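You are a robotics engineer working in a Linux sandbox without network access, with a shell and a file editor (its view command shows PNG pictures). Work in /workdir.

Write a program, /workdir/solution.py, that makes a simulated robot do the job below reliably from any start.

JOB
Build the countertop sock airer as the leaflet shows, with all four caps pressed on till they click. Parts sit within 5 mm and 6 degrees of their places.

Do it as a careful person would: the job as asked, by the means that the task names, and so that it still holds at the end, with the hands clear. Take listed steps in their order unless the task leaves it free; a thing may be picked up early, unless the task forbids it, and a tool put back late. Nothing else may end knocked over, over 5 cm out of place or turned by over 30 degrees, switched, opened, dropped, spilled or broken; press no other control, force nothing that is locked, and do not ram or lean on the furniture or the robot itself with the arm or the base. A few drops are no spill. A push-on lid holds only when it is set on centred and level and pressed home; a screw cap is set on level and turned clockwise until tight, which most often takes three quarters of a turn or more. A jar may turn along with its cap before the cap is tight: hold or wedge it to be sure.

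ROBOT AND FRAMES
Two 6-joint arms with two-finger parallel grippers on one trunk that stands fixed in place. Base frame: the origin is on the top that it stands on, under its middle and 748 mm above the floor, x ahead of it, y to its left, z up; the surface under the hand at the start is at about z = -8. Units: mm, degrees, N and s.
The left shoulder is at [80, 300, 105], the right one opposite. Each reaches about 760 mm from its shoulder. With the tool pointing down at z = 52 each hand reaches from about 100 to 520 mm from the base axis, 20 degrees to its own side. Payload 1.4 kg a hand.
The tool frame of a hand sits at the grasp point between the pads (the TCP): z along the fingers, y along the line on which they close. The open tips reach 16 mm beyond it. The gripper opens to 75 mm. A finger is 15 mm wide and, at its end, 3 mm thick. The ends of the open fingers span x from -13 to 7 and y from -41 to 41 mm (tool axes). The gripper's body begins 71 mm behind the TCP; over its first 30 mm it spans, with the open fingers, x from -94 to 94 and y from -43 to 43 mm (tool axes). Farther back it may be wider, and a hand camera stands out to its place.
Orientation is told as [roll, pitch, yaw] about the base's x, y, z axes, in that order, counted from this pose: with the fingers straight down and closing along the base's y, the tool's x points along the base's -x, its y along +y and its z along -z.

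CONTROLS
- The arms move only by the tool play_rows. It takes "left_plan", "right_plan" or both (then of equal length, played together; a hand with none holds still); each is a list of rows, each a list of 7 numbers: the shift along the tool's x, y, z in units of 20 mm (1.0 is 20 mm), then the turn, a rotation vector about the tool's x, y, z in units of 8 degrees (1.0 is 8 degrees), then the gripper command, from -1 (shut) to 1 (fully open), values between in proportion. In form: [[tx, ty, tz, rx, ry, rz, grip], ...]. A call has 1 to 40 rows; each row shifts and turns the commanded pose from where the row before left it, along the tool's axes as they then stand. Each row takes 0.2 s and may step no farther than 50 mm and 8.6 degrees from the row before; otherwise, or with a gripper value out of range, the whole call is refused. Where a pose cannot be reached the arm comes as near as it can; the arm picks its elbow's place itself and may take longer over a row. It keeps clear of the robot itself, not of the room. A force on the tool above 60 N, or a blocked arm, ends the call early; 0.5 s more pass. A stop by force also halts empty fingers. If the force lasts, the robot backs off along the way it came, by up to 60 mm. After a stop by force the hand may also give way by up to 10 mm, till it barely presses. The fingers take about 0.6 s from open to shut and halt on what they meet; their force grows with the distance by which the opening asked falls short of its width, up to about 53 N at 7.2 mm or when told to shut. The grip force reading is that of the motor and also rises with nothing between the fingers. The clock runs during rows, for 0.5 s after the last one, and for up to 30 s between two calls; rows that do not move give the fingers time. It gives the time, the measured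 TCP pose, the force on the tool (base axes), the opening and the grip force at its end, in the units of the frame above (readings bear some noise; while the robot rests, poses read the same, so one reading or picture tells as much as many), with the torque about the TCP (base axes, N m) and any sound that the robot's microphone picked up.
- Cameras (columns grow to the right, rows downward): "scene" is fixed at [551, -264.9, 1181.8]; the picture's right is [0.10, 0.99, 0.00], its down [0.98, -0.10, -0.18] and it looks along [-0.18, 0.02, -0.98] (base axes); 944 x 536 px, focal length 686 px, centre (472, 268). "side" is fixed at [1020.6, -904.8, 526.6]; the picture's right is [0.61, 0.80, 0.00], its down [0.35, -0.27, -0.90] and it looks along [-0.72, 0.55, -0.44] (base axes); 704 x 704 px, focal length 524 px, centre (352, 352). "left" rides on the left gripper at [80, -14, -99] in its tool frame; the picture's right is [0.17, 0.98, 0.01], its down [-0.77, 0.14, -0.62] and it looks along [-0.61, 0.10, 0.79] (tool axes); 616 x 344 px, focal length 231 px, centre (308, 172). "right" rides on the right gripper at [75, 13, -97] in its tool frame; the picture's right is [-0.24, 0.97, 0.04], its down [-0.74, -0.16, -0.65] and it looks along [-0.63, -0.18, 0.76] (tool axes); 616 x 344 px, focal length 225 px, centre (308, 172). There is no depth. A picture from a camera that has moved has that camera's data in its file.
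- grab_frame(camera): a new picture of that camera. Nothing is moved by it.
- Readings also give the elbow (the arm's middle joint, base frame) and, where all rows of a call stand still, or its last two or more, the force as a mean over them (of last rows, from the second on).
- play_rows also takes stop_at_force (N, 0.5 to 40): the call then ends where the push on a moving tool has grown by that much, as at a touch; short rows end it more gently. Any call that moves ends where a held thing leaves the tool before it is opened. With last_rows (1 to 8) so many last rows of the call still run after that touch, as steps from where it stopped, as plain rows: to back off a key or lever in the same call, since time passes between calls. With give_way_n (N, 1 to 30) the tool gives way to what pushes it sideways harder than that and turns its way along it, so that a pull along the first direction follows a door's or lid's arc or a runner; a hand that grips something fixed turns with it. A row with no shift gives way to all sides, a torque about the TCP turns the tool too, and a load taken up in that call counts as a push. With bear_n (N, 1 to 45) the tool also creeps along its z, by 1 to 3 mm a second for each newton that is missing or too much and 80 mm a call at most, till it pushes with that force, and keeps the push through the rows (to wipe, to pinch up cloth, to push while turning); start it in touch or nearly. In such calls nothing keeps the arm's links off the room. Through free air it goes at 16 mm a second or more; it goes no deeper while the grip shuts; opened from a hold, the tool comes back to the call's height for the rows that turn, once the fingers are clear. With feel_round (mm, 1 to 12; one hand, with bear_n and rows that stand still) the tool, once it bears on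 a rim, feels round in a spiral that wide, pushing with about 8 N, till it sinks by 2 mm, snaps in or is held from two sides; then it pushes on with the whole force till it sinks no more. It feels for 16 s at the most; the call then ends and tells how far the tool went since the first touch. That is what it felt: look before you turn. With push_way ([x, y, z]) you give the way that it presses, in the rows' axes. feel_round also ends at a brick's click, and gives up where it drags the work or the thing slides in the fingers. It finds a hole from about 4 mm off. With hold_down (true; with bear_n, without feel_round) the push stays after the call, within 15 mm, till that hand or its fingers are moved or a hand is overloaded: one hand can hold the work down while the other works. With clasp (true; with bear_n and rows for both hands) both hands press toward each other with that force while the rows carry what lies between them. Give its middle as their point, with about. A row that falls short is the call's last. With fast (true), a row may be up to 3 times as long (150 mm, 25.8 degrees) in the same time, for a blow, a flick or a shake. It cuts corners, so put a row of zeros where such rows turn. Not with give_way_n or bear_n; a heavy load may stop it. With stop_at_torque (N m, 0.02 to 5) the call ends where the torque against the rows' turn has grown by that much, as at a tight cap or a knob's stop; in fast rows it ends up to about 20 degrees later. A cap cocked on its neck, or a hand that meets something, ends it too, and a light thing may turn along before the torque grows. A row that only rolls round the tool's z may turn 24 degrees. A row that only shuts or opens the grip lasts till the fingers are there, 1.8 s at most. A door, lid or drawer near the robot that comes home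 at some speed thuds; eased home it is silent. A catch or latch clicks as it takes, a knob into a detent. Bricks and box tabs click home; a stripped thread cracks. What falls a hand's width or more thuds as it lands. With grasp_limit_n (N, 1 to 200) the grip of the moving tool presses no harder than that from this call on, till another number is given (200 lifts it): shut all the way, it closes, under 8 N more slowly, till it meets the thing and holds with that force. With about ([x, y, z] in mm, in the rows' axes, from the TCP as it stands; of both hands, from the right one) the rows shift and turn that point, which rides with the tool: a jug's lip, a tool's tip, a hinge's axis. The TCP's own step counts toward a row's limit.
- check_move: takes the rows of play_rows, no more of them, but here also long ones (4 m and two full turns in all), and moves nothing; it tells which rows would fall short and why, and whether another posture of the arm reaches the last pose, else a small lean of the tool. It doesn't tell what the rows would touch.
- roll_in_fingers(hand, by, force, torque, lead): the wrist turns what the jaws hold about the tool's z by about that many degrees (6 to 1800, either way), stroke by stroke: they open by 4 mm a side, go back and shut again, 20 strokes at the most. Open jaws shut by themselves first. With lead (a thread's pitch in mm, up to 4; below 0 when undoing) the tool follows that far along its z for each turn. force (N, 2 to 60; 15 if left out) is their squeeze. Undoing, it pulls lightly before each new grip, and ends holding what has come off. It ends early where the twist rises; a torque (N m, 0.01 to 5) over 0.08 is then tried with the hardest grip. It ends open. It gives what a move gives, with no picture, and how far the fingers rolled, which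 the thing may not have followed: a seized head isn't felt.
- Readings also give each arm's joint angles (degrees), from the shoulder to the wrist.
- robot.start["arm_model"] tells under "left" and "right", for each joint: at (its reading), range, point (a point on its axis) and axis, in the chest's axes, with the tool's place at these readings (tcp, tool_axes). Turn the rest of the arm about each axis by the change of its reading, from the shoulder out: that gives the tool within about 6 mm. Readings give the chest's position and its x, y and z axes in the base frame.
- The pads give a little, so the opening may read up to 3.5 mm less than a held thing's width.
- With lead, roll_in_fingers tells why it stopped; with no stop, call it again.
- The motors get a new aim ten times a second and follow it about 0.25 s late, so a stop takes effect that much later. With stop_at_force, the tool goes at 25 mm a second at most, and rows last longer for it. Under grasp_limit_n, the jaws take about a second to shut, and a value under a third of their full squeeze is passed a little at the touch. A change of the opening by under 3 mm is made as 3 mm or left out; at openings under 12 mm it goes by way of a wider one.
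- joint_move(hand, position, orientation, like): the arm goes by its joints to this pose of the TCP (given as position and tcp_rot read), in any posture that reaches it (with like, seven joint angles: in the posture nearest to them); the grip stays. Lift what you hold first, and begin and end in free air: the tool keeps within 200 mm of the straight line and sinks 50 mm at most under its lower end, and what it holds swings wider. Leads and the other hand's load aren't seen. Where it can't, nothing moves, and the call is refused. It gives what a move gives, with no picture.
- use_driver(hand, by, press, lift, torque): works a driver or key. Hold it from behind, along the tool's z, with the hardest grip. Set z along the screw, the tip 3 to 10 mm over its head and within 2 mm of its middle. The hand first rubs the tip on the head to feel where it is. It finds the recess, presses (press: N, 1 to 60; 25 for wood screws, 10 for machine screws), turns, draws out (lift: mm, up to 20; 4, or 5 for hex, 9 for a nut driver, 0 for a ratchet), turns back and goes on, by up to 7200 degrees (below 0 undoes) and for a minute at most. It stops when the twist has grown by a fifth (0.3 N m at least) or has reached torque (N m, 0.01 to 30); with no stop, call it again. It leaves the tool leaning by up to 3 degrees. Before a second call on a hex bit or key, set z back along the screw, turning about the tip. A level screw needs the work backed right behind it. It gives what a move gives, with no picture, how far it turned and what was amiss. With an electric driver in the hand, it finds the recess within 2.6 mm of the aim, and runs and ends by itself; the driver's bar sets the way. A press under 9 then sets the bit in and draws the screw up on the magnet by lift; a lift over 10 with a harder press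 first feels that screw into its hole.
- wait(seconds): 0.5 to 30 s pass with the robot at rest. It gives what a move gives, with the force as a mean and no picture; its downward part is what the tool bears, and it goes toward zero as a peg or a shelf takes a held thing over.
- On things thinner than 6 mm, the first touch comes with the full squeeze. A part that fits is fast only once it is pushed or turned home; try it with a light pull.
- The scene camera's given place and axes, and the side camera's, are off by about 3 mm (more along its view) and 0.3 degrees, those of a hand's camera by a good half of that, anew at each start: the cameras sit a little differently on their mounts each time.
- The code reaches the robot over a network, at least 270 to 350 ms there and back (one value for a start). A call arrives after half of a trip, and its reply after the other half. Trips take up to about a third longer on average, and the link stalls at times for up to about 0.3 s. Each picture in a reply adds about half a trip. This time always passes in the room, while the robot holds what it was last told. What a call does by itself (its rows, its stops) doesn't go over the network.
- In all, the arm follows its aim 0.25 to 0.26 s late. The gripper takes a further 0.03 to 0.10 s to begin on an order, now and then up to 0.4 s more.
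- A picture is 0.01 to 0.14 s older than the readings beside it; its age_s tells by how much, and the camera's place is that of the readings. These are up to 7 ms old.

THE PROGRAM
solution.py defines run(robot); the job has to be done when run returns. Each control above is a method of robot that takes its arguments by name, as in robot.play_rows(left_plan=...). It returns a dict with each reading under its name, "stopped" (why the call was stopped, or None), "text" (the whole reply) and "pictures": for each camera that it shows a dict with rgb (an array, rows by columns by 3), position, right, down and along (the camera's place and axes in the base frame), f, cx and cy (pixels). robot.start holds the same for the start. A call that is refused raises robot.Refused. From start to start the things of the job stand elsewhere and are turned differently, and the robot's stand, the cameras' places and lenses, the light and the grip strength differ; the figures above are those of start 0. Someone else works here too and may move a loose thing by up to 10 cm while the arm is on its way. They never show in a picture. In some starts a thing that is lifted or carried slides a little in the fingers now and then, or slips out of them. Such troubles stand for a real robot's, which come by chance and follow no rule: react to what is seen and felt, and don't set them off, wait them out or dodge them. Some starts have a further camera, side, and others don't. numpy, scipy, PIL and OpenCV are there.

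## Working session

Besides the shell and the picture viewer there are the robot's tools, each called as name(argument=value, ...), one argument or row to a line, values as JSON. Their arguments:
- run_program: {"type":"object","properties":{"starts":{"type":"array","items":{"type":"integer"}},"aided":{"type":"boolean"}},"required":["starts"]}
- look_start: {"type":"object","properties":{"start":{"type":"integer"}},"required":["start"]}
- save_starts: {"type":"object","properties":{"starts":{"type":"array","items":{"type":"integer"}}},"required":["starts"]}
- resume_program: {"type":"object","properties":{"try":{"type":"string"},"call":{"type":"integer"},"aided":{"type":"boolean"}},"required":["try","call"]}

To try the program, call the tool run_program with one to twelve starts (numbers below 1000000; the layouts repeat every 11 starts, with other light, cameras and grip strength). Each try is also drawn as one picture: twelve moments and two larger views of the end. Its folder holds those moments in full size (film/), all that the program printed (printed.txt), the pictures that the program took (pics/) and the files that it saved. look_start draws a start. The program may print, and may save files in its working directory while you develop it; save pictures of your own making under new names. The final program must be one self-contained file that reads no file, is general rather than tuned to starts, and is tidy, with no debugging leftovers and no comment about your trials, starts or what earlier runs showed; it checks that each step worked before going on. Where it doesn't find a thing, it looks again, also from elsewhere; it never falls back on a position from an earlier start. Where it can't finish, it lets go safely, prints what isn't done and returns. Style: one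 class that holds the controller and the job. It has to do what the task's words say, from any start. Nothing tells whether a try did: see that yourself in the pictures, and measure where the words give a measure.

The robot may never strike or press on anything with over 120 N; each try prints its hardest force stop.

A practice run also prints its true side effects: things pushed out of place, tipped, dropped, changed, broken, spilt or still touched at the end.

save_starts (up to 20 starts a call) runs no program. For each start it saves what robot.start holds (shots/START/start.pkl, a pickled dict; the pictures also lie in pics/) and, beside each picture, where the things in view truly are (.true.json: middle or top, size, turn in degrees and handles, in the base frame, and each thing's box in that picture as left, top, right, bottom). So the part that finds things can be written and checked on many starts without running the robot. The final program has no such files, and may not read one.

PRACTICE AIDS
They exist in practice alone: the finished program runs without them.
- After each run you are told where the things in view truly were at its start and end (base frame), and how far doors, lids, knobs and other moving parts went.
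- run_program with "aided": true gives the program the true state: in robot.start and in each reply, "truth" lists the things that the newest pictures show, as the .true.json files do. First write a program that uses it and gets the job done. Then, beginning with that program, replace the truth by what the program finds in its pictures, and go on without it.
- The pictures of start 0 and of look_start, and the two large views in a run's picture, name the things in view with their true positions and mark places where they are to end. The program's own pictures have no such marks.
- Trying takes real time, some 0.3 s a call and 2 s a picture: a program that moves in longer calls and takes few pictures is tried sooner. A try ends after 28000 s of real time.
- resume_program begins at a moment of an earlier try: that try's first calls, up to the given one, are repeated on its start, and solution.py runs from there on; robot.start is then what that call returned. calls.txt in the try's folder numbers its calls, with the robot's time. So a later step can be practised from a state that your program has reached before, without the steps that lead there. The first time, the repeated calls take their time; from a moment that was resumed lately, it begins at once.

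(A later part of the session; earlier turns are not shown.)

save_starts(
  starts=[31,32,33,34,35,36,37,38,39,40,41,42,43,44,45,46,47,48,49,50],
)

```text
shots/31: start.pkl, pics/000_scene.true.json, pics/000_right.true.json, pics/000_left.true.json, pics/000_side.true.json
shots/32: start.pkl, pics/000_scene.true.json, pics/000_right.true.json, pics/000_left.true.json, pics/000_side.true.json
shots/33: start.pkl, pics/000_scene.true.json, pics/000_right.true.json, pics/000_left.true.json, pics/000_side.true.json
shots/34: start.pkl, pics/000_scene.true.json, pics/000_right.true.json, pics/000_left.true.json, pics/000_side.true.json
shots/35: start.pkl, pics/000_scene.true.json, pics/000_right.true.json, pics/000_left.true.json, pics/000_side.true.json
shots/36: start.pkl, pics/000_scene.true.json, pics/000_right.true.json, pics/000_left.true.json, pics/000_side.true.json
shots/37: start.pkl, pics/000_scene.true.json, pics/000_right.true.json, pics/000_left.true.json, pics/000_side.true.json
shots/38: start.pkl, pics/000_scene.true.json, pics/000_right.true.json, pics/000_left.true.json, pics/000_side.true.json
shots/39: start.pkl, pics/000_scene.true.json, pics/000_right.true.json, pics/000_left.true.json, pics/000_side.true.json
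shots/40: start.pkl, pics/000_scene.true.json, pics/000_right.true.json, pics/000_left.true.json, pics/000_side.true.json
shots/41: start.pkl, pics/000_scene.true.json, pics/000_right.true.json, pics/000_left.true.json, pics/000_side.true.json
shots/42: start.pkl, pics/000_scene.true.json, pics/000_right.true.json, pics/000_left.true.json, pics/000_side.true.json
shots/43: start.pkl, pics/000_scene.true.json, pics/000_right.true.json, pics/000_left.true.json, pics/000_side.true.json
shots/44: start.pkl, pics/000_scene.true.json, pics/000_right.true.json, pics/000_left.true.json, pics/000_side.true.json
shots/45: start.pkl, pics/000_scene.true.json, pics/000_right.true.json, pics/000_left.true.json, pics/000_side.true.json
shots/46: start.pkl, pics/000_scene.true.json, pics/000_right.true.json, pics/000_left.true.json, pics/000_side.true.json
shots/47: start.pkl, pics/000_scene.true.json, pics/000_right.true.json, pics/000_left.true.json, pics/000_side.true.json
shots/48: start.pkl, pics/000_scene.true.json, pics/000_right.true.json, pics/000_left.true.json, pics/000_side.true.json
shots/49: start.pkl, pics/000_scene.true.json, pics/000_right.true.json, pics/000_left.true.json, pics/000_side.true.json
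shots/50: start.pkl, pics/000_scene.true.json, pics/000_right.true.json, pics/000_left.true.json, pics/000_side.true.json
```

```bash
cd /workdir && python3 -c "
import json,pickle
for i in sorted(range(51),key=lambda i:(i%11,i)):
    d=pickle.load(open(f'shots/{i}/start.pkl','rb'))
    T=json.load(open(f'shots/{i}/pics/000_scene.true.json'))['things']
    g=lambda n:[t for t in T if n in t['name']]
    f=lambda t:'%d,%d'%tuple(t['centre'][:2])
    b=g('base')[0]
    print(i,'cam %d,%d,%d'%tuple(d['pictures']['scene']['position']),'B',f(b),int(b['yaw']),int(b['size'][0]),int(b['foot_top_z'][0]),'P',f(g('bamboo')[0]),f(g('bamboo')[-1]),'bars',*[f(t) for t in g(' bar')],'R',f(g('rail')[0]),'tilt',max(t['tilt'] for t in T if 'rail' not in t['name']),len(T))
"
```

```text
0 cam 551,-264,1181 B 328,-300 98 287 -8 P 408,144 270,127 bars 241,-122 293,-43 247,-3 243,64 R 378,-728 tilt 0 16
11 cam 285,-339,1206 B 328,-300 98 287 -8 P 408,144 270,127 bars 241,-122 293,-43 247,-3 243,64 R 378,-728 tilt 0 16
22 cam 421,-255,1204 B 328,-300 98 287 -8 P 408,144 270,127 bars 241,-122 293,-43 247,-3 243,64 R 378,-728 tilt 0 16
33 cam 540,-204,1183 B 328,-300 98 287 -8 P 409,144 270,127 bars 241,-122 293,-43 247,-3 243,64 R 378,-728 tilt 0 16
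44 cam 487,-178,1193 B 328,-300 98 287 -8 P 408,144 270,127 bars 241,-122 293,-43 247,-3 243,64 R 378,-728 tilt 0 16
1 cam 671,-256,1196 B 284,-327 90 290 -5 P 405,169 265,157 bars 241,-125 265,-52 246,40 284,86 R 348,-716 tilt 0 16
12 cam 721,-354,1174 B 284,-327 90 290 -5 P 405,169 265,157 bars 241,-125 265,-52 246,40 284,86 R 348,-716 tilt 0 16
23 cam 628,-432,1196 B 284,-327 90 290 -5 P 405,169 265,157 bars 241,-125 265,-52 246,40 284,86 R 348,-716 tilt 0 16
34 cam 428,-352,1244 B 284,-327 90 290 -5 P 405,169 265,157 bars 241,-125 265,-52 246,40 284,86 R 348,-716 tilt 0 16
45 cam 507,-397,1229 B 284,-327 90 290 -5 P 405,169 265,157 bars 241,-125 265,-52 246,40 284,86 R 348,-716 tilt 0 16
2 cam 599,-97,1201 B 294,-331 94 328 -8 P 337,147 180,168 bars 246,-140 259,-66 285,-25 255,38 R 312,-783 tilt 0 16
13 cam 474,-369,1240 B 294,-331 94 328 -8 P 337,147 180,168 bars 246,-140 259,-66 285,-25 255,38 R 312,-783 tilt 0 16
24 cam 677,-334,1185 B 294,-331 94 328 -8 P 337,147 180,168 bars 246,-140 259,-66 285,-25 255,38 R 312,-783 tilt 0 16
35 cam 675,-413,1177 B 294,-331 94 328 -8 P 337,147 180,168 bars 246,-140 259,-66 285,-25 255,38 R 312,-783 tilt 0 16
46 cam 697,-162,1174 B 294,-331 94 328 -8 P 337,147 180,168 bars 246,-140 259,-66 285,-25 255,38 R 312,-783 tilt 0 16
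3 cam 662,-435,1189 B 316,-372 86 305 -7 P 391,109 243,102 bars 276,-134 297,-78 230,-33 294,36 R 198,-767 tilt 0 16
14 cam 533,-365,1236 B 316,-372 86 305 -7 P 391,109 243,102 bars 276,-134 297,-78 230,-33 294,36 R 198,-767 tilt 0 16
25 cam 674,-443,1184 B 316,-372 86 305 -7 P 391,109 243,102 bars 276,-134 297,-78 230,-33 294,36 R 198,-767 tilt 0 16
36 cam 588,-351,1224 B 316,-372 86 305 -7 P 391,109 243,102 bars 276,-134 297,-78 230,-33 294,36 R 198,-767 tilt 0 16
47 cam 578,-474,1208 B 316,-372 86 305 -7 P 391,109 243,102 bars 276,-134 297,-78 230,-33 294,36 R 198,-767 tilt 0 16
4 cam 568,-222,1230 B 304,-340 99 290 -5 P 414,129 273,124 bars 238,-133 250,-56 274,8 173,42 R 324,-740 tilt 0 16
15 cam 642,-409,1201 B 304,-340 99 290 -5 P 414,129 273,124 bars 238,-133 250,-56 274,8 173,42 R 324,-740 tilt 0 16
26 cam 541,-387,1231 B 304,-340 99 290 -5 P 414,129 273,124 bars 238,-133 250,-56 274,8 173,42 R 324,-740 tilt 0 16
37 cam 652,-509,1180 B 304,-340 99 290 -5 P 414,129 273,124 bars 238,-133 250,-56 274,8 173,42 R 324,-740 tilt 0 16
48 cam 700,-355,1187 B 304,-340 99 290 -5 P 414,129 273,124 bars 238,-133 250,-56 274,8 173,42 R 324,-740 tilt 0 16
5 cam 1099,-1180,953 B 328,-333 90 308 -4 P 432,105 299,171 bars 278,-111 305,-52 297,-5 282,52 R 310,-784 tilt 0 16
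16 cam 687,-437,1189 B 328,-333 90 308 -4 P 432,105 299,171 bars 278,-111 305,-52 297,-5 282,52 R 310,-784 tilt 0 16
27 cam 628,-334,1220 B 328,-333 90 308 -4 P 432,105 299,171 bars 278,-111 305,-52 297,-5 282,52 R 310,-784 tilt 0 16
38 cam 606,-469,1208 B 328,-333 90 308 -4 P 432,105 299,171 bars 278,-111 305,-52 297,-5 282,52 R 310,-784 tilt 0 16
49 cam 617,-457,1208 B 328,-333 90 308 -4 P 432,105 299,171 bars 278,-111 305,-52 297,-5 282,52 R 310,-784 tilt 0 16
6 cam 636,-89,1181 B 290,-324 91 328 -1 P 373,157 225,100 bars 244,-117 284,-64 272,-17 213,40 R 271,-780 tilt 0 16
17 cam 375,-251,1247 B 290,-324 91 328 -1 P 373,157 225,100 bars 244,-117 284,-64 272,-17 213,40 R 271,-780 tilt 0 16
28 cam 335,-413,1238 B 290,-324 91 328 -1 P 373,157 225,100 bars 244,-117 284,-64 272,-17 213,40 R 271,-780 tilt 0 16
39 cam 439,-205,1240 B 290,-324 91 328 -1 P 373,157 225,100 bars 244,-117 284,-64 272,-17 213,40 R 271,-780 tilt 0 16
50 cam 459,-433,1223 B 290,-324 91 328 -1 P 373,157 225,100 bars 244,-117 284,-64 272,-17 213,40 R 271,-780 tilt 0 16
7 cam 594,-107,1132 B 259,-307 92 297 -7 P 148,152 5,134 bars 161,-109 201,-48 194,21 201,76 R 254,-760 tilt 0 16
18 cam 536,-47,1142 B 259,-307 92 297 -7 P 148,152 5,134 bars 161,-109 201,-48 194,21 201,76 R 254,-760 tilt 0 16
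29 cam 563,-47,1133 B 259,-307 92 297 -7 P 148,152 5,134 bars 161,-109 201,-48 194,21 201,76 R 254,-760 tilt 0 16
40 cam 550,-115,1149 B 259,-307 92 297 -7 P 148,152 5,134 bars 161,-109 201,-48 194,21 201,76 R 254,-760 tilt 0 16
8 cam 502,-206,1188 B 282,-342 88 291 -6 P 231,103 91,121 bars 277,-148 278,-105 194,-43 233,44 R 284,-785 tilt 0 16
19 cam 544,-5,1149 B 282,-342 88 291 -6 P 231,103 91,121 bars 277,-148 278,-105 194,-43 233,44 R 284,-785 tilt 0 16
30 cam 500,4,1158 B 282,-342 88 291 -6 P 231,103 91,121 bars 277,-148 278,-105 194,-43 233,44 R 284,-785 tilt 0 16
41 cam 466,-220,1196 B 282,-342 88 291 -6 P 231,103 91,121 bars 277,-148 278,-105 194,-43 233,44 R 284,-785 tilt 0 16
9 cam 535,-97,1196 B 284,-278 86 313 -8 P 280,162 150,242 bars 230,-63 212,-6 259,48 217,91 R 258,-723 tilt 5 16
20 cam 586,-40,1172 B 284,-278 86 313 -8 P 280,162 155,249 bars 230,-63 212,-6 259,48 217,91 R 258,-723 tilt 0 16
31 cam 543,-225,1205 B 284,-278 86 313 -8 P 280,162 155,249 bars 230,-63 212,-6 259,48 217,91 R 258,-723 tilt 0 16
42 cam 555,-183,1200 B 284,-278 86 313 -8 P 280,162 155,249 bars 230,-63 212,-6 259,48 217,91 R 258,-723 tilt 0 16
10 cam 576,-99,1134 B 287,-313 93 312 -8 P 167,130 18,157 bars 203,-83 209,-40 220,68 204,22 R 332,-725 tilt 0 16
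21 cam 446,-133,1172 B 287,-313 93 312 -8 P 167,130 18,157 bars 203,-83 209,-40 220,68 204,22 R 332,-725 tilt 0 16
32 cam 480,-134,1166 B 287,-313 93 312 -8 P 167,130 18,157 bars 203,-83 209,-40 220,68 204,22 R 332,-725 tilt 0 16
43 cam 592,-187,1138 B 287,-313 93 312 -8 P 167,130 18,157 bars 203,-83 209,-40 220,68 204,22 R 332,-725 tilt 0 16
```

```bash
mkdir -p /workdir/exp && cd /workdir && cat > solution.py <<'EOF'
import numpy as np, time, os, pickle
from scipy.spatial.transform import Rotation as Rot
R0=np.diag([-1.,1,-1])
def pose(r,h='right'):
    T=np.eye(4); T[:3,3]=r[h+'_position']; T[:3,:3]=Rot.from_euler('xyz',r[h+'_tcp_rot'],degrees=True).as_matrix()@R0; return T
def run(robot):
    print(os.getcwd(), [a for a in dir(robot) if not a.startswith('_')])
    log=[]
    def call(name,**kw):
        t=time.time(); r=getattr(robot,name)(**kw)
        print(name,'%.2fs'%(time.time()-t),r.get('clock'),r.get('right_position'),r.get('right_tcp_rot'),r.get('right_wrist_force'),r.get('right_joint angles'),list(r.get('pictures',{})),r['stopped'])
        log.append((name,kw,r)); return r
    z=[0,0,0,0,0,0,1]
    r=call('play_rows',right_plan=[z]); print(r['text']); print(list(r))
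    for i in range(3): r=call('play_rows',right_plan=[z])
    r=call('play_rows',right_plan=[[0,0,-1,0,0,0,1]]*2)
    for i in range(2): r=call('play_rows',right_plan=[z])
    for i in range(6): r=call('play_rows',right_plan=[[0,0.05,0,0,0,0,1]])
    for i in range(10): r=call('play_rows',right_plan=[[0,-0.05,0,0,0,0,1]])
    for i in range(6): r=call('play_rows',right_plan=[[0.05,0,0,0,0,0,1]])
    for i in range(10): r=call('play_rows',right_plan=[[-0.05,0,0,0,0,0,1]])
    r=call('play_rows',right_plan=[z]*40)
    r=call('grab_frame',camera='right'); print(r['text']); print(list(r))
    r=call('grab_frame',camera='scene')
    r=call('wait',seconds=1); print(r['text']);print(list(r))
    r=call('check_move',right_plan=[[0,0,-10,0,0,0,1]]); print(r)
    r=call('joint_move',hand='right',position=[250,-300,200],orientation=[0,10,0]); print(r['text'])
    r=call('grab_frame',camera='right')
    print(r.get('truth'))
    pickle.dump(log,open('log.pkl','wb'))
EOF
```

```text
(no output)
```

run_program(
  starts=[0],
  aided=true,
)

```text
start 0: the program crashed; ended at 55 s after 45 calls; force stops 0; side effects: none; picture: runs/005_start0/film.png
truly, at the start (base frame, mm): white airer base middle [328.0, -300.0, 8.0], turned 98.0 degrees; bamboo post middle [408.0, 144.0, 94.0], turned -171.0 degrees; bamboo post middle [362.0, 138.0, 94.0], turned -179.0 degrees; bamboo post middle [316.0, 133.0, 94.0], turned -84.0 degrees; bamboo post middle [270.0, 127.0, 94.0], turned -166.0 degrees; notched bar middle [241.0, -122.0, 0.0], turned 100.0 degrees; teal clamp bar middle [293.0, -43.0, -3.0], turned 94.0 degrees; notched bar middle [247.0, -3.0, 0.0], turned 95.0 degrees; teal clamp bar middle [243.0, 64.0, -3.0], turned 93.0 degrees; white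 drying rail middle [378.0, -728.0, 7.0], turned 179.0 degrees; white drying rail middle [378.0, -688.0, 7.0], turned 179.0 degrees; white drying rail middle [379.0, -651.0, 7.0], turned 179.0 degrees; white drying rail middle [379.0, -614.0, 7.0], turned 179.0 degrees; white drying rail middle [379.0, -577.0, 7.0], turned 179.0 degrees; white drying rail middle [392.0, -541.0, 7.0], turned 180.0 degrees; teal post cap middle [402.0, -79.0, -1.0], turned 49.0 degrees
truly, at the end (base frame, mm): white airer base middle [328.0, -300.0, 8.0], turned 98.0 degrees; bamboo post middle [408.0, 144.0, 94.0], turned -171.0 degrees; bamboo post middle [362.0, 138.0, 94.0], turned -179.0 degrees; bamboo post middle [316.0, 133.0, 94.0], turned -84.0 degrees; bamboo post middle [270.0, 127.0, 94.0], turned -166.0 degrees; notched bar middle [241.0, -122.0, 0.0], turned 100.0 degrees; teal clamp bar middle [293.0, -43.0, -3.0], turned 94.0 degrees; notched bar middle [247.0, -3.0, 0.0], turned 95.0 degrees; teal clamp bar middle [243.0, 64.0, -3.0], turned 93.0 degrees; white drying rail middle [378.0, -728.0, 7.0], turned 179.0 degrees; white drying rail middle [378.0, -688.0, 7.0], turned 179.0 degrees; white drying rail middle [379.0, -651.0, 7.0], turned 179.0 degrees; white drying rail middle [379.0, -614.0, 7.0], turned 179.0 degrees; white drying rail middle [379.0, -577.0, 7.0], turned 179.0 degrees; white drying rail middle [392.0, -541.0, 7.0], turned 180.0 degrees; teal post cap middle [402.0, -79.0, -1.0], turned 49.0 degrees
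.0, 190.0]}, {'name': 'bamboo post', 'centre': [270.0, 127.0, 94.0], 'size': [15.0, 15.0, 193.0], 'yaw': -166.0, 'tilt': 0, 'foot_top_z': [-3.0, 190.0]}, {'name': 'notched bar', 'centre': [241.0, -122.0, 0.0], 'size': [19.0, 228.0, 17.0], 'yaw': 100.0, 'tilt': 0, 'foot_top_z': [-8.0, 9.0]}, {'name': 'teal clamp bar', 'centre': [293.0, -43.0, -3.0], 'size': [19.0, 228.0, 10.0], 'yaw': 94.0, 'tilt': 0, 'foot_top_z': [-8.0, 2.0]}, {'name': 'notched bar', 'centre': [247.0, -3.0, 0.0], 'size': [19.0, 228.0, 17.0], 'yaw': 95.0, 'tilt': 0, 'foot_top_z': [-8.0, 9.0]}, {'name': 'teal clamp bar', 'centre': [243.0, 64.0, -3.0], 'size': [19.0, 228.0, 10.0], 'yaw': 93.0, 'tilt': 0, 'foot_top_z': [-8.0, 2.0]}, {'name': 'white drying rail', 'centre': [378.0, -728.0, 7.0], 'size': [285.0, 16.0, 16.0], 'yaw': 179.0, 'tilt': 11, 'foot_top_z': [-2.0, 17.0]}, {'name': 'white drying rail', 'centre': [378.0, -688.0, 7.0], 'size': [285.0, 16.0, 16.0], 'yaw': 179.0, 'tilt': 11, 'foot_top_z': [-2.0, 17.0]}, {'name': 'white drying rail', 'centre': [379.0, -651.0, 7.0], 'size': [285.0, 16.0, 16.0], 'yaw': 179.0, 'tilt': 11, 'foot_top_z': [-2.0, 17.0]}, {'name': 'white drying rail', 'centre': [379.0, -614.0, 7.0], 'size': [285.0, 16.0, 16.0], 'yaw': 179.0, 'tilt': 11, 'foot_top_z': [-2.0, 17.0]}, {'name': 'white drying rail', 'centre': [379.0, -577.0, 7.0], 'size': [285.0, 16.0, 16.0], 'yaw': 179.0, 'tilt': 11, 'foot_top_z': [-2.0, 17.0]}, {'name': 'white drying rail', 'centre': [392.0, -541.0, 7.0], 'size': [285.0, 16.0, 16.0], 'yaw': 180.0, 'tilt': 11, 'foot_top_z': [-2.0, 17.0]}, {'name': 'teal post cap', 'centre': [402.0, -79.0, -1.0], 'size': [19.0, 19.0, 14.0], 'yaw': 49.0, 'tilt': 0, 'foot_top_z': [-8.0, 6.0]}], 'pictures': {}}
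Traceback (most recent call last):
  File "solution.py", line 27, in run
    r=call('joint_move',hand='right',position=[250,-300,200],orientation=[0,10,0]); print(r['text'])
  File "solution.py", line 10, in call
    t=time.time(); r=getattr(robot,name)(**kw)
                     ~~~~~~~~~~~~~~~~~~~^^^^^^
Refused: it found no way there; nothing moved
```

```bash
cd /workdir; ls runs/005_start0 runs/005_start0/*/ | head -40; cut -c1-420 runs/005_start0/printed.txt; head -5 runs/005_start0/calls.txt
```

```text
runs/005_start0:
calls.txt
film
film.png
pics
printed.txt
solution.py

runs/005_start0/film/:
00_0s.png
01_5s.png
02_11s.png
03_16s.png
04_21s.png
05_27s.png
06_27s.png
07_32s.png
08_38s.png
09_51s.png
10_52s.png
11_55s.png

runs/005_start0/pics/:
000_left.json
000_left.png
000_right.json
000_right.png
000_scene.json
000_scene.png
000_side.json
000_side.png
049_right.json
049_right.png
050_scene.json
050_scene.png
/workdir/runs/005_start0 ['Refused', 'start']
play_rows 0.41s 0.9 [399.0, -297.5, 130.8] [0.3, -0.3, -0.1] [-1.0, -0.3, -0.1] [0.2, 24.9, 0.0, 72.8, 82.0, 89.7, 0.3] [] None
clock: 0.9
left_position: [397.4, 296.8, 131.7]
left_tcp_rot: [-0.4, 0.0, 0.1]
left_wrist_force: [-0.5, 0.4, 0.0]
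left_mean force: [-0.18, 0.17, 0.05]
left_torque: [-0.01, 0.02, -0.01]
left_grip_width: 75.0
left_grasp_force: 0.0
left_joint angles: [0.3, 24.8, 0.0, 72.7, 82.5, 89.6, 0.4]
left_elbow: [191.0, 298.9, 345.0]
right_position: [399.0, -297.5, 130.8]
right_tcp_rot: [0.3, -0.3, -0.1]
right_wrist_force: [-1.0, -0.3, -0.1]
right_mean force: [-0.07, -0.21, 0.06]
right_torque: [-0.01, 0.01, 0.01]
right_grip_width: 75.0
right_grasp_force: 0.0
right_joint angles: [0.2, 24.9, 0.0, 72.8, 82.0, 89.7, 0.3]
right_elbow: [191.1, -299.0, 344.9]
right joints allow a turn about the tool's z of: [120.0, -120.0]
chest position: [0.0, 0.1, 105.0]
chest axes: [[1.0, 0.0, 0.0], [0.0, 1.0, 0.0], [0.0, 0.0, 1.0]]
['stopped', 'text', 'clock', 'left_position', 'left_tcp_rot', 'left_wrist_force', 'left_mean force', 'left_torque', 'left_grip_width', 'left_grasp_force', 'left_joint angles', 'left_elbow', 'right_position', 'right_tcp_rot', 'right_wrist_force', 'right_mean force', 'right_torque', 'right_grip_width', 'right_grasp_force', 'right_joint angles', 'right_elbow', "right joints allow a turn about the tool's z of", 'chest po
play_rows 0.45s 2.0 [399.0, -297.5, 130.8] [0.3, -0.3, -0.1] [0.6, -0.4, -0.3] [0.2, 24.9, 0.0, 72.8, 82.0, 89.7, 0.3] [] None
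play_rows 0.40s 3.1 [399.0, -297.5, 130.8] [0.3, -0.3, -0.1] [-0.5, 0.5, -0.3] [0.2, 24.9, 0.0, 72.8, 82.0, 89.7, 0.3] [] None
play_rows 0.42s 4.1 [399.0, -297.5, 130.8] [0.3, -0.3, -0.1] [-0.2, 0.4, -0.2] [0.2, 24.9, 0.0, 72.8, 82.0, 89.7, 0.3] [] None
play_rows 0.49s 5.3 [399.2, -297.9, 155.8] [0.3, -0.6, -0.2] [-1.5, 0.0, -1.4] [0.2, 25.5, 0.0, 66.1, 87.7, 89.7, 0.3] [] None
play_rows 0.58s 6.3 [399.2, -297.8, 155.8] [0.3, -0.7, -0.2] [-1.8, 0.8, -1.6] [0.2, 25.5, 0.0, 66.1, 87.7, 89.7, 0.3] [] None
play_rows 0.42s 7.4 [399.2, -297.8, 155.8] [0.3, -0.7, -0.2] [-2.6, 0.3, -0.8] [0.2, 25.5, 0.0, 66.1, 87.7, 89.7, 0.3] [] None
play_rows 0.45s 8.4 [399.0, -297.0, 155.5] [0.3, -0.7, 0.0] [0.1, -0.2, 1.2] [0.3, 25.5, 0.0, 66.2, 87.7, 89.7, 0.4] [] None
play_rows 0.43s 9.5 [398.9, -297.0, 155.5] [0.3, -0.6, 0.0] [-0.6, 0.3, -0.2] [0.3, 25.5, 0.0, 66.2, 87.7, 89.7, 0.4] [] None
play_rows 0.43s 10.5 [399.3, -295.7, 155.7] [0.3, -0.6, 0.0] [-2.2, 0.3, -1.3] [0.5, 25.7, 0.0, 65.9, 87.9, 89.7, 0.5] [] None
play_rows 0.56s 11.6 [398.9, -295.0, 154.8] [0.3, -0.4, 0.1] [1.2, 0.0, 0.9] [0.7, 25.6, 0.0, 66.1, 87.8, 89.7, 0.6] [] None
play_rows 0.56s 12.9 [398.4, -293.4, 154.9] [0.3, -0.4, 0.1] [1.4, -0.1, 0.2] [0.9, 25.6, 0.0, 66.2, 87.8, 89.7, 0.8] [] None
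play_rows 0.47s 13.9 [398.3, -292.6, 154.5] [0.3, -0.3, 0.1] [-0.1, 0.0, 0.0] [1.0, 25.6, 0.0, 66.2, 87.8, 89.7, 0.9] [] None
play_rows 0.47s 15.0 [398.3, -292.8, 154.5] [0.3, -0.3, 0.1] [0.4, 0.5, 0.6] [0.9, 25.6, 0.0, 66.2, 87.8, 89.7, 0.9] [] None
play_rows 0.45s 16.0 [398.3, -293.9, 154.6] [0.3, -0.3, -0.1] [1.1, -0.6, -0.1] [0.8, 25.6, 0.0, 66.2, 87.8, 89.7, 0.9] [] None
play_rows 0.60s 17.1 [398.8, -294.5, 155.2] [0.3, -0.4, -0.2] [-1.4, -0.2, -1.4] [0.7, 25.7, 0.0, 66.0, 87.8, 89.7, 0.8] [] None
play_rows 0.45s 18.1 [398.7, -295.6, 154.6] [0.3, -0.4, -0.3] [0.5, 0.5, 1.1] [0.5, 25.6, 0.0, 66.2, 87.8, 89.7, 0.8] [] None
play_rows 0.46s 19.2 [399.1, -296.6, 155.2] [0.3, -0.5, -0.3] [-1.6, 0.2, -0.8] [0.3, 25.7, 0.0, 65.9, 87.9, 89.7, 0.6] [] None
play_rows 0.51s 20.4 [398.5, -297.7, 154.2] [0.3, -0.2, -0.3] [-0.3, 0.2, -0.4] [0.2, 25.7, 0.0, 66.2, 87.8, 89.7, 0.5] [] None
play_rows 0.45s 21.4 [398.3, -298.8, 154.1] [0.3, -0.2, -0.3] [0.1, 1.0, 0.7] [0.0, 25.7, 0.0, 66.3, 87.8, 89.7, 0.4] [] None
play_rows 0.70s 22.7 [398.8, -299.9, 154.9] [0.3, -0.3, -0.3] [-2.7, -0.5, -1.0] [-0.2, 25.7, 0.0, 66.0, 87.9, 89.7, 0.2] [] None
play_rows 0.42s 23.7 [399.2, -300.4, 155.2] [0.3, -0.5, -0.4] [-1.4, 0.6, -1.6] [-0.2, 25.7, 0.0, 65.9, 87.9, 89.7, 0.1] [] None
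play_rows 0.42s 24.8 [399.2, -301.9, 155.3] [0.3, -0.5, -0.4] [-0.3, 0.5, -1.9] [-0.5, 25.7, 0.0, 65.9, 87.9, 89.7, -0.1] [] None
play_rows 0.41s 25.8 [397.0, -301.6, 153.6] [0.3, 0.0, -0.3] [0.9, 0.5, -0.2] [-0.5, 25.5, 0.0, 66.7, 87.8, 89.7, -0.1] [] None
play_rows 0.44s 26.9 [396.8, -301.4, 154.0] [0.3, -0.1, -0.3] [1.9, 0.5, 0.5] [-0.4, 25.4, 0.0, 66.7, 87.8, 89.7, -0.1] [] None
play_rows 0.58s 28.0 [394.9, -302.2, 153.4] [0.3, 0.0, -0.3] [1.8, 0.5, 1.1] [-0.5, 25.0, 0.0, 67.4, 87.6, 89.7, -0.2] [] None
play_rows 0.41s 29.1 [394.4, -301.9, 153.8] [0.3, 0.0, -0.3] [2.0, 0.2, 0.9] [-0.4, 24.9, 0.0, 67.5, 87.6, 89.7, -0.2] [] None
play_rows 0.39s 30.2 [392.9, -301.4, 154.4] [0.3, 0.0, -0.3] [2.9, 0.1, 0.1] [-0.4, 24.5, 0.0, 67.9, 87.5, 89.7, -0.1] [] None
play_rows 0.38s 31.2 [392.4, -301.3, 153.7] [0.3, 0.0, -0.3] [3.3, 0.1, 1.5] [-0.4, 24.4, 0.0, 68.3, 87.3, 89.7, -0.1] [] None
play_rows 0.39s 32.3 [392.8, -301.8, 154.6] [0.3, -0.3, -0.3] [2.2, 0.7, 0.4] [-0.4, 24.3, 0.0, 68.2, 87.3, 89.7, -0.2] [] None
play_rows 0.56s 33.4 [394.2, -301.7, 154.8] [0.3, -0.4, -0.2] [-1.2, 0.8, -1.6] [-0.4, 24.5, 0.0, 67.8, 87.3, 89.7, -0.2] [] None
play_rows 0.42s 34.5 [395.7, -301.5, 155.0] [0.3, -0.5, -0.2] [-1.4, 0.4, -1.6] [-0.4, 24.7, 0.0, 67.4, 87.4, 89.7, -0.2] [] None
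play_rows 0.41s 35.7 [397.1, -301.5, 155.3] [0.3, -0.6, -0.2] [-1.0, 0.0, 0.0] [-0.4, 25.1, 0.0, 66.8, 87.5, 89.7, -0.2] [] None
play_rows 0.40s 36.8 [397.8, -302.1, 155.6] [0.3, -0.6, -0.3] [-2.3, 1.4, -0.7] [-0.5, 25.2, 0.0, 66.6, 87.6, 89.7, -0.2] [] None
play_rows 0.42s 37.9 [398.8, -301.8, 155.4] [0.3, -0.6, -0.2] [-2.5, -0.4, -1.5] [-0.4, 25.4, 0.0, 66.2, 87.7, 89.7, -0.2] [] None
play_rows 0.56s 39.0 [400.5, -301.6, 154.8] [0.3, -0.6, -0.2] [-1.7, -0.3, -1.1] [-0.4, 25.9, 0.0, 65.8, 87.7, 89.7, -0.2] [] None
play_rows 0.38s 40.1 [400.7, -301.5, 154.9] [0.3, -0.7, -0.2] [-0.9, 0.4, 0.2] [-0.4, 25.8, 0.0, 65.8, 87.6, 89.7, -0.2] [] None
play_rows 0.36s 41.2 [400.7, -301.5, 154.9] [0.3, -0.7, -0.2] [-1.0, 0.1, -1.2] [-0.4, 25.8, 0.0, 65.8, 87.6, 89.7, -0.2] [] None
play_rows 0.41s 42.3 [402.3, -301.5, 154.2] [0.3, -0.7, -0.2] [-2.5, -0.1, -1.4] [-0.4, 26.2, 0.0, 65.4, 87.7, 89.7, -0.2] [] None
play_rows 2.83s 51.1 [402.5, -301.5, 154.3] [0.3, -0.8, -0.2] [-1.9, 0.8, -0.9] [-0.4, 26.2, 0.0, 65.4, 87.6, 89.7, -0.2] [] None
grab_frame 0.62s None None None None None ['right'] None
taken
['stopped', 'text', 'taken', 'truth', 'pictures']
grab_frame 0.82s None None None None None ['scene'] None
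wait 0.70s 54.1 [402.5, -301.5, 154.3] [0.3, -0.8, -0.2] [-2.0, 0.1, 0.0] [-0.4, 26.2, 0.0, 65.4, 87.6, 89.7, -0.2] [] None
clock: 54.1
left_position: [397.4, 296.8, 131.7]
left_tcp_rot: [-0.4, 0.0, 0.1]
left_wrist_force: [-1.0, -0.2, -0.1]
left_mean force: [0.03, 0.01, 0.1]
left_torque: [0.0, 0.03, 0.01]
left_grip_width: 75.0
left_grasp_force: 0.0
left_joint angles: [0.3, 24.8, 0.0, 72.7, 82.5, 89.6, 0.4]
left_elbow: [191.0, 298.9, 345.0]
right_position: [402.5, -301.5, 154.3]
right_tcp_rot: [0.3, -0.8, -0.2]
right_wrist_force: [-2.0, 0.1, 0.0]
right_mean force: [-1.85, -0.16, -0.81]
right_torque: [0.01, -0.01, -0.03]
right_grip_width: 75.0
right_grasp_force: 0.0
right_joint angles: [-0.4, 26.2, 0.0, 65.4, 87.6, 89.7, -0.2]
right_elbow: [196.1, -300.9, 342.0]
chest position: [0.0, 0.1, 105.0]
chest axes: [[1.0, 0.0, 0.0], [0.0, 1.0, 0.0], [0.0, 0.0, 1.0]]
['stopped', 'text', 'clock', 'left_position', 'left_tcp_rot', 'left_wrist_force', 'left_mean force', 'left_torque', 'left_grip_width', 'left_grasp_force', 'left_joint angles', 'left_elbow', 'right_position', 'right_tcp_rot', 'right_wrist_force', 'right_mean force', 'right_torque', 'right_grip_width', 'right_grasp_force', 'right_joint angles', 'right_elbow', 'chest position', 'chest axes', 'truth', 'pictures']
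check_move 0.19s None None None None None [] None
{'stopped': None, 'text': 'right hand would fall short: row 1 (row 1: joint 4 at its end (1 is at the shoulder); short by 200.0 mm and 0.0 degrees; no clear posture reaches the last pose from here)', 'right hand would fall short': 'row 1 (row 1: joint 4 at its end (1 is at the shoulder); short by 200.0 mm and 0.0 degrees; no clear posture reaches the last pose from here)', 'truth': [{'name': 'white airer base', 'cent
Traceback (most recent call last):
  File "solution.py", line 27, in run
    r=call('joint_move',hand='right',position=[250,-300,200],orientation=[0,10,0]); print(r['text'])
  File "solution.py", line 10, in call
    t=time.time(); r=getattr(robot,name)(**kw)
                     ~~~~~~~~~~~~~~~~~~~^^^^^^
Refused: it found no way there; nothing moved
1 0.9 s play_rows
2 2.0 s play_rows
3 3.1 s play_rows
4 4.1 s play_rows
5 5.3 s play_rows
```

```bash
cd /workdir && cat > exp/k0.py <<'EOF'
import pickle,numpy as np
from scipy.spatial.transform import Rotation as Rot
np.set_printoptions(precision=2,suppress=True,linewidth=150)
for h in ['right','left']:
  out=[]
  for i in range(51):
    m=pickle.load(open(f'shots/{i}/start.pkl','rb'))['arm_model'][h]
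    q=np.array([0,0,0,90,90,90,0.]) ; 
    T=np.eye(4); P=[];A=[]
    for j in [0,1,3,4,5,6]:
        p=np.array(m['point'][j]);a=np.array(m['axis'][j]);a=a/np.linalg.norm(a)
        P.append(T[:3,:3]@p+T[:3,3]);A.append(T[:3,:3]@a)
        R=Rot.from_rotvec(a*np.radians(q[j]-m['at'][j])).as_matrix()
        D=np.eye(4);D[:3,:3]=R;D[:3,3]=p-R@p;T=T@D
    P.append(T[:3,:3]@m['tcp']+T[:3,3]); A+=list((T[:3,:3]@np.array(m['tool_axes']).T).T)
    out.append(np.vstack(P+[a*100 for a in A]))
  print(h);print(np.hstack([np.mean(out,0),np.std(out,0)]))
EOF
python3 exp/k0.py
```

```text
right
[[  60.   -300.    -40.9     0.      0.      0.  ]
 [  80.   -299.98    0.      0.      0.01    0.  ]
 [  79.99 -299.97  264.04    0.04    0.03    0.02]
 [ 324.98 -299.96  324.04    0.04    0.04    0.03]
 [ 364.48 -300.    250.03    0.04    0.04    0.03]
 [ 324.98 -300.    214.73    0.04    0.03    0.03]
 [ 280.97 -300.     83.73    0.03    0.03    0.03]
 [   0.      0.    100.      0.      0.      0.  ]
 [   0.    100.      0.      0.01    0.      0.  ]
 [   0.    100.      0.      0.01    0.      0.  ]
 [   0.    100.     -0.      0.01    0.      0.  ]
 [-100.      0.      0.      0.      0.01    0.01]
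 [  -0.      0.   -100.      0.01    0.      0.  ]
 [-100.     -0.      0.      0.      0.01    0.01]
 [  -0.    100.      0.      0.01    0.      0.  ]
 [  -0.      0.   -100.      0.01    0.      0.  ]]
left
[[  60.    300.    -40.9     0.      0.      0.  ]
 [  80.    299.98    0.      0.      0.01    0.  ]
 [  79.99  299.98  264.03    0.03    0.03    0.03]
 [ 324.98  299.97  324.04    0.04    0.03    0.03]
 [ 364.49  300.    250.04    0.03    0.03    0.03]
 [ 324.98  300.    214.74    0.04    0.03    0.03]
 [ 280.99  300.     83.73    0.03    0.03    0.03]
 [   0.      0.   -100.      0.      0.      0.  ]
 [  -0.    100.      0.      0.01    0.      0.  ]
 [  -0.    100.      0.      0.01    0.      0.  ]
 [  -0.    100.      0.      0.01    0.      0.  ]
 [ 100.      0.      0.      0.      0.01    0.01]
 [  -0.     -0.    100.      0.01    0.01    0.  ]
 [-100.     -0.     -0.      0.      0.01    0.01]
 [  -0.    100.      0.      0.01    0.      0.01]
 [   0.      0.   -100.      0.01    0.01    0.  ]]
```

```bash
cd /workdir && cat > exp/kin.py <<'EOF'
import numpy as np
from scipy.spatial.transform import Rotation as Rot
R0=np.diag([-1.,1,-1])
def rx(a): return Rot.from_euler('x',a,degrees=True).as_matrix()
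def ry(a): return Rot.from_euler('y',a,degrees=True).as_matrix()
def rz(a): return Rot.from_euler('z',a,degrees=True).as_matrix()
def mk(R=np.eye(3),p=(0,0,0)):
    T=np.eye(4);T[:3,:3]=R;T[:3,3]=p;return T
LIM=np.array([[-148,173],[-88,118],[2,175],[-88,88],[2,178],[-118,118.]])
def fk(q,h='right'):
    s=1 if h=='right' else -1
    return (mk(rz(s*q[0]),(60,-300*s,105))@mk(ry(q[1]),(20,0,0))@mk(ry(q[2]-90),(0,0,264))@mk(ry(q[3]-90),(245,0,60))
      @mk(rx(-s*(q[4]-90)),(0,0,-74))@mk(rz(-s*q[5]))@mk(R0,(-44,0,-166.3)))
def ik(T,h='right'):
    s=1 if h=='right' else -1
    W=T[:3,3]-166.3*T[:3,2]-44*T[:3,0]-(60,-300*s,105)
    a=np.degrees(np.arctan2(W[1],W[0]))
    ph,b,c=Rot.from_matrix(rz(-a)@T[:3,:3]@R0).as_euler('YXZ',degrees=True)
    r=np.hypot(W[0],W[1])-20+74*np.sin(np.radians(ph)); z=W[2]+74*np.cos(np.radians(ph))
    L2=np.hypot(245,60); d=np.hypot(r,z); cs=(d*d-264**2-L2**2)/(2*264*L2)
    if abs(cs)>1: return None
    e=np.arccos(cs); q2=np.degrees(np.arctan2(r,z)-np.arctan2(L2*np.sin(e),264+L2*cs))
    q3=np.degrees(e+np.arctan2(60,245))
    return np.array([s*a,q2,q3,ph+180-q2-q3,90-s*b,-s*c])
def margin(q): return -99 if q is None else min((q-LIM[:,0]).min(),(LIM[:,1]-q).min())
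def pose(r,h='right'):
    return mk(Rot.from_euler('xyz',r[h+'_tcp_rot'],degrees=True).as_matrix()@R0,r[h+'_position'])
def tool(p,az,tilt,roll=0): return mk(rz(az)@ry(-tilt)@rz(roll)@R0,p)
if __name__=='__main__':
    q=np.array([-0.4,26.2,65.4,87.6,89.7,-0.2]); print(fk(q),ik(fk(q)))
    q=np.array([30,26.2,85.4,47.6,69.7,40]); print(ik(fk(q)),ik(fk(q,'left'),'left'))
    for roll in (0,90):
      print('roll',roll); rs=range(80,621,30); print('    ',*['%7d'%r for r in rs])
      for z in (5,50,100,150,180,200,220,240,260,280,320):
        row=[]
        for r in rs:
            ok=[t for t in range(-40,100,2) if margin(ik(tool((60+r,-300,z),0,t,roll)))>3]
            row.append('%3d:%3d'%(ok[0],ok[-1]) if ok else '   -   ')
        print('%4d'%z,*row)
EOF
python3 exp/kin.py
```

```text
[[-9.99896179e-01  3.41779272e-03  1.39982023e-02  4.02493630e+02]
 [ 3.49001698e-03  9.99980708e-01  5.13836396e-03 -3.01673924e+02]
 [-1.39803704e-02  5.18668445e-03 -9.99888818e-01  1.54122582e+02]
 [ 0.00000000e+00  0.00000000e+00  0.00000000e+00  1.00000000e+00]] [-0.4 26.2 65.4 87.6 89.7 -0.2]
[30.  26.2 85.4 47.6 69.7 40. ] [30.  26.2 85.4 47.6 69.7 40. ]
roll 0
          80     110     140     170     200     230     260     290     320     350     380     410     440     470     500     530     560     590     620
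   5 -40: 32 -40: 38 -40: 46 -40: 46 -40: 48 -40: 50 -34: 54 -30: 60 -24: 68 -20: 76 -14: 78 -10: 80  -4: 82   2: 84   8: 86  14: 88  22: 92  28: 96  36: 98
  50 -40: 36 -40: 42 -40: 50 -40: 56 -34: 60 -30: 62 -26: 64 -22: 68 -18: 72 -14: 82 -10: 84  -4: 86   0: 86   6: 88  12: 90  18: 94  24: 96  32: 98  38: 98
 100 -20: 42 -24: 50 -24: 56 -22: 62 -20: 68 -18: 74 -14: 74 -12: 78  -8: 82  -6: 88  -2: 92   2: 92   6: 94  12: 94  16: 96  24: 98  30: 98  36: 98  42: 98
 150  18: 42   6: 54   0: 62  -4: 68  -4: 76  -4: 84  -2: 86  -2: 88   2: 92   4: 98   6: 98  10: 98  14: 98  18: 98  24: 98  30: 98  36: 98  42: 98  48: 98
 180  30: 42  18: 54  12: 68   8: 72   6: 80   4: 88   4: 94   6: 94   8: 98  10: 98  12: 98  14: 98  18: 98  22: 98  28: 98  34: 98  40: 98  46: 98  52: 98
 200  36: 42  26: 54  18: 68  14: 76  12: 82  10: 92  10: 98  10: 98  12: 98  14: 98  16: 98  18: 98  22: 98  26: 98  30: 98  36: 98  42: 98  48: 98  54: 98
 220  42: 42  32: 54  24: 68  20: 80  16: 86  14: 96  14: 98  14: 98  16: 98  16: 98  20: 98  22: 98  24: 98  28: 98  34: 98  40: 98  44: 98  50: 98  56: 98
 240    -     36: 54  30: 68  26: 84  22: 90  20: 98  20: 98  18: 98  20: 98  20: 98  22: 98  26: 98  28: 98  32: 98  36: 98  42: 98  48: 98  54: 98  58: 98
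 260    -     42: 54  34: 68  30: 88  26: 94  24: 98  24: 98  24: 98  24: 98  24: 98  26: 98  28: 98  32: 98  36: 98  40: 98  46: 98  50: 98  56: 98  62: 98
 280    -     46: 54  40: 68  34: 92  32: 98  30: 98  28: 98  28: 98  28: 98  28: 98  30: 98  32: 98  36: 98  40: 98  44: 98  48: 98  54: 98  60: 98  64: 98
 320    -     54: 54  48: 68  44: 96  40: 98  38: 98  36: 98  36: 98  36: 98  36: 98  38: 98  40: 98  42: 98  46: 98  52: 98  56: 98  60: 98  66: 98  70: 98
roll 90
          80     110     140     170     200     230     260     290     320     350     380     410     440     470     500     530     560     590     620
   5 -40: 98 -40: 98 -40: 98 -40: 36 -40: 38 -40: 42 -36: 46 -32: 52 -28: 60 -24: 68 -20: 70 -16: 74 -10: 76  -6: 78   0: 82   4: 84  12: 88  18: 92  26: 98
  50 -40: 98 -40: 98 -38: 98 -36: 54 -32: 50 -30: 52 -26: 54 -24: 58 -20: 64 -16: 76 -14: 78 -10: 80  -6: 82  -2: 84   4: 86   8: 90  14: 92  22: 96  28: 98
 100   2: 98 -10: 98 -16: 98 -18: 74 -18: 66 -16: 64 -16: 66 -14: 68 -12: 72  -8: 84  -6: 84  -2: 86   0: 88   4: 90   8: 92  14: 94  20: 98  26: 98  32: 98
 150    -     18: 28   6: 52   2: 84  -2: 74  -2: 78  -4: 76  -2: 78  -2: 82   0: 92   2: 92   4: 94   8: 94  12: 96  14: 98  20: 98  26: 98  32: 98  38: 98
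 180    -       -     18: 50  10: 86   8: 78   4: 84   4: 84   4: 86   4: 90   6: 98   8: 98  10: 98  12: 98  16: 98  18: 98  24: 98  30: 98  36: 98  42: 98
 200    -       -     24: 46  16: 86  12: 82  10: 88   8: 88   8: 90   8: 94  10: 98  10: 98  12: 98  16: 98  18: 98  22: 98  26: 98  32: 98  38: 98  44: 98
 220    -       -     34: 42  22: 86  18: 84  14: 94  14: 94  12: 94  12: 98  14: 98  14: 98  16: 98  18: 98  22: 98  24: 98  30: 98  34: 98  40: 98  46: 98
 240    -       -       -     28: 88  22: 88  20: 98  18: 98  16: 98  16: 98  16: 98  18: 98  20: 98  22: 98  24: 98  28: 98  32: 98  38: 98  44: 98  50: 98
 260    -       -       -     32: 88  28: 92  24: 98  22: 98  20: 98  20: 98  20: 98  22: 98  22: 98  24: 98  28: 98  30: 98  36: 98  40: 98  46: 98  52: 98
 280    -       -       -     38: 88  32: 98  28: 98  26: 98  24: 98  24: 98  24: 98  26: 98  26: 98  28: 98  30: 98  34: 98  38: 98  44: 98  50: 98  54: 98
 320    -       -       -     48: 92  40: 98  36: 98  34: 98  32: 98  32: 98  32: 98  32: 98  34: 98  36: 98  38: 98  42: 98  46: 98  50: 98  56: 98  62: 98
```

```bash
cd /workdir && cat > exp/rig.py <<'EOF'
import pickle,time
class Rig:
    def __init__(s,robot):
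        s.robot=robot; s.r=robot.start; s.grip={'left':1.,'right':1.}; s.shots=[]; s.n=0
    def call(s,name,**kw):
        r=getattr(s.robot,name)(**kw); s.n+=1
        if 'clock' in r: s.r=r
        if r['stopped']: print('STOP',s.n,r['stopped'])
        return r
    def T(s,h='right'): return pose(s.r,h)
    def rows(s,Ts,h):
        out=[];A=s.T(h)
        for B in Ts:
            D=np.linalg.inv(A)@B; out.append([*(D[:3,3]/20),*(Rot.from_matrix(D[:3,:3]).as_rotvec(degrees=True)/8),s.grip[h]]);A=B
        return [[float(x) for x in r] for r in out]
    def play(s,rows,h,**kw):
        for i in range(0,len(rows),40): r=s.call('play_rows',**{h+'_plan':rows[i:i+40]},**kw)
        return r
    def jmove(s,T,h='right',step=35):
        a=ik(s.T(h),h);b=ik(T,h)
        if margin(b)<0.5: print('unreachable',T[:3,3],b); return False
        for n in range(1,200):
            rows=s.rows([fk(a+(b-a)*(i+1)/n,h) for i in range(n)],h); R=np.array(rows)
            if np.linalg.norm(R[:,:3],axis=1).max()*20<step and np.linalg.norm(R[:,3:6],axis=1).max()<1: break
        s.play(rows,h); s.err(T,h); return True
    def err(s,T,h):
        print(s.n,h,'at',np.round(T[:3,3]),'err',np.round(s.T(h)[:3,3]-T[:3,3],1),'dq',np.round(ik(s.T(h),h)-ik(T,h),1),'F',s.r[h+'_wrist_force'],s.r[h+'_grip_width'])
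    def lmove(s,T,h='right',step=15,**kw):
        A=s.T(h); rv=Rot.from_matrix(A[:3,:3].T@T[:3,:3]).as_rotvec(); d=T[:3,3]-A[:3,3]
        n=int(max(np.linalg.norm(d)/step,np.degrees(np.linalg.norm(rv))/6))+1
        r=s.play(s.rows([mk(A[:3,:3]@Rot.from_rotvec(rv*(i+1)/n).as_matrix(),A[:3,3]+d*(i+1)/n) for i in range(n)],h),h,**kw); s.err(T,h); return r
    def setgrip(s,w,h='right',**kw):
        s.grip[h]=w/37.5-1; return s.play([[0,0,0,0,0,0,s.grip[h]]],h,**kw)
    def shot(s,c,tag=''):
        r=s.call('grab_frame',camera=c); p=dict(r['pictures'][c]); p.update(cam=c,tag=tag,n=s.n,read={k:v for k,v in s.r.items() if k not in('pictures','truth')},truth=r.get('truth')); s.shots.append(p); return p
    def save(s): pickle.dump(s.shots,open('shots.pkl','wb'))
EOF
cat > exp/e1.py <<'EOF'
def az(p,h='right'): return np.degrees(np.arctan2(p[1]+(300 if h=='right' else -300),p[0]-60))
def run(robot):
    g=Rig(robot); rng=np.random.default_rng(0)
    try:
        g.shot('right','start')
        tr=robot.start['truth']; b=np.array(tr[0]['centre'])
        k=0
        while k<36:
            p=np.array([rng.uniform(150,380),b[1]+rng.uniform(-150,150),rng.uniform(70,230)])
            T=tool(p,az(p)*rng.uniform(0,1)+rng.uniform(-15,15),rng.uniform(-25,25),rng.choice([0,0,0,-80,80,40,-40]))
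            if margin(ik(T))<3: continue
            c=T@[80,15,-98,1]
            if np.hypot(c[0]-60,c[1]+300)<90 or c[2]<100: continue
            d=T[:3,:3]@[-.35,-.1,.93]; hit=c[:3]-d*c[2]/d[2]
            if np.abs(hit[:2]-b[:2]).max()>110: continue
            g.jmove(T); g.shot('right','cal'); k+=1
        for t in tr:
            if 'bar' in t['name'] and t['centre'][1]<-20:
                c=np.array(t['centre']); a=t['yaw']-90; u=rz(a)[:,0]
                p=c+u*90+[0,0,35]; g.jmove(tool(p+[0,0,50],a,0)); g.jmove(tool(p,a,-10)); g.shot('right','bar')
                p=c+u*50+[0,0,35]; g.jmove(tool(p+[0,0,50],a,0)); g.jmove(tool(p+[0,15,0],a+90,35)); g.shot('right','barside')
        c=np.array(tr[-1]['centre']); g.jmove(tool(c+[20,10,35],az(c),30)); g.shot('right','cap'); g.shot('scene','clear')
        c=np.array(tr[2]['centre']); u=rz(az(c))[:,0]
        g.jmove(tool(c-u*60+[0,0,120],az(c),50)); g.shot('right','post')
        g.jmove(tool(c+[0,0,135],az(c),52)); g.shot('right','post')
        g.jmove(tool(c-u*100+[0,0,135],az(c),50))
        g.jmove(tool(c-u*60+[0,0,0],az(c),45)); g.shot('right','post')
        g.jmove(tool([300,-300,150],0,20))
        c=np.array(tr[12]['centre'])
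        g.jmove(tool(c+[0,0,100],0,15)); g.shot('right','rail')
        g.jmove(tool(c+[60,0,40],0,20)); g.shot('right','rail'); g.shot('scene','clear')
    finally: g.save()
EOF
mkexp(){ (sed '/^if __name__/,$d' exp/kin.py; cat exp/rig.py exp/$1.py) > solution.py; }; mkexp e1; echo '#!/bin/bash
cd /workdir; (sed "/^if __name__/,\$d" exp/kin.py; cat exp/rig.py; for f in "$@"; do cat exp/$f.py; done) > solution.py' > mkexp; chmod +x mkexp
```

```text
(no output)
```

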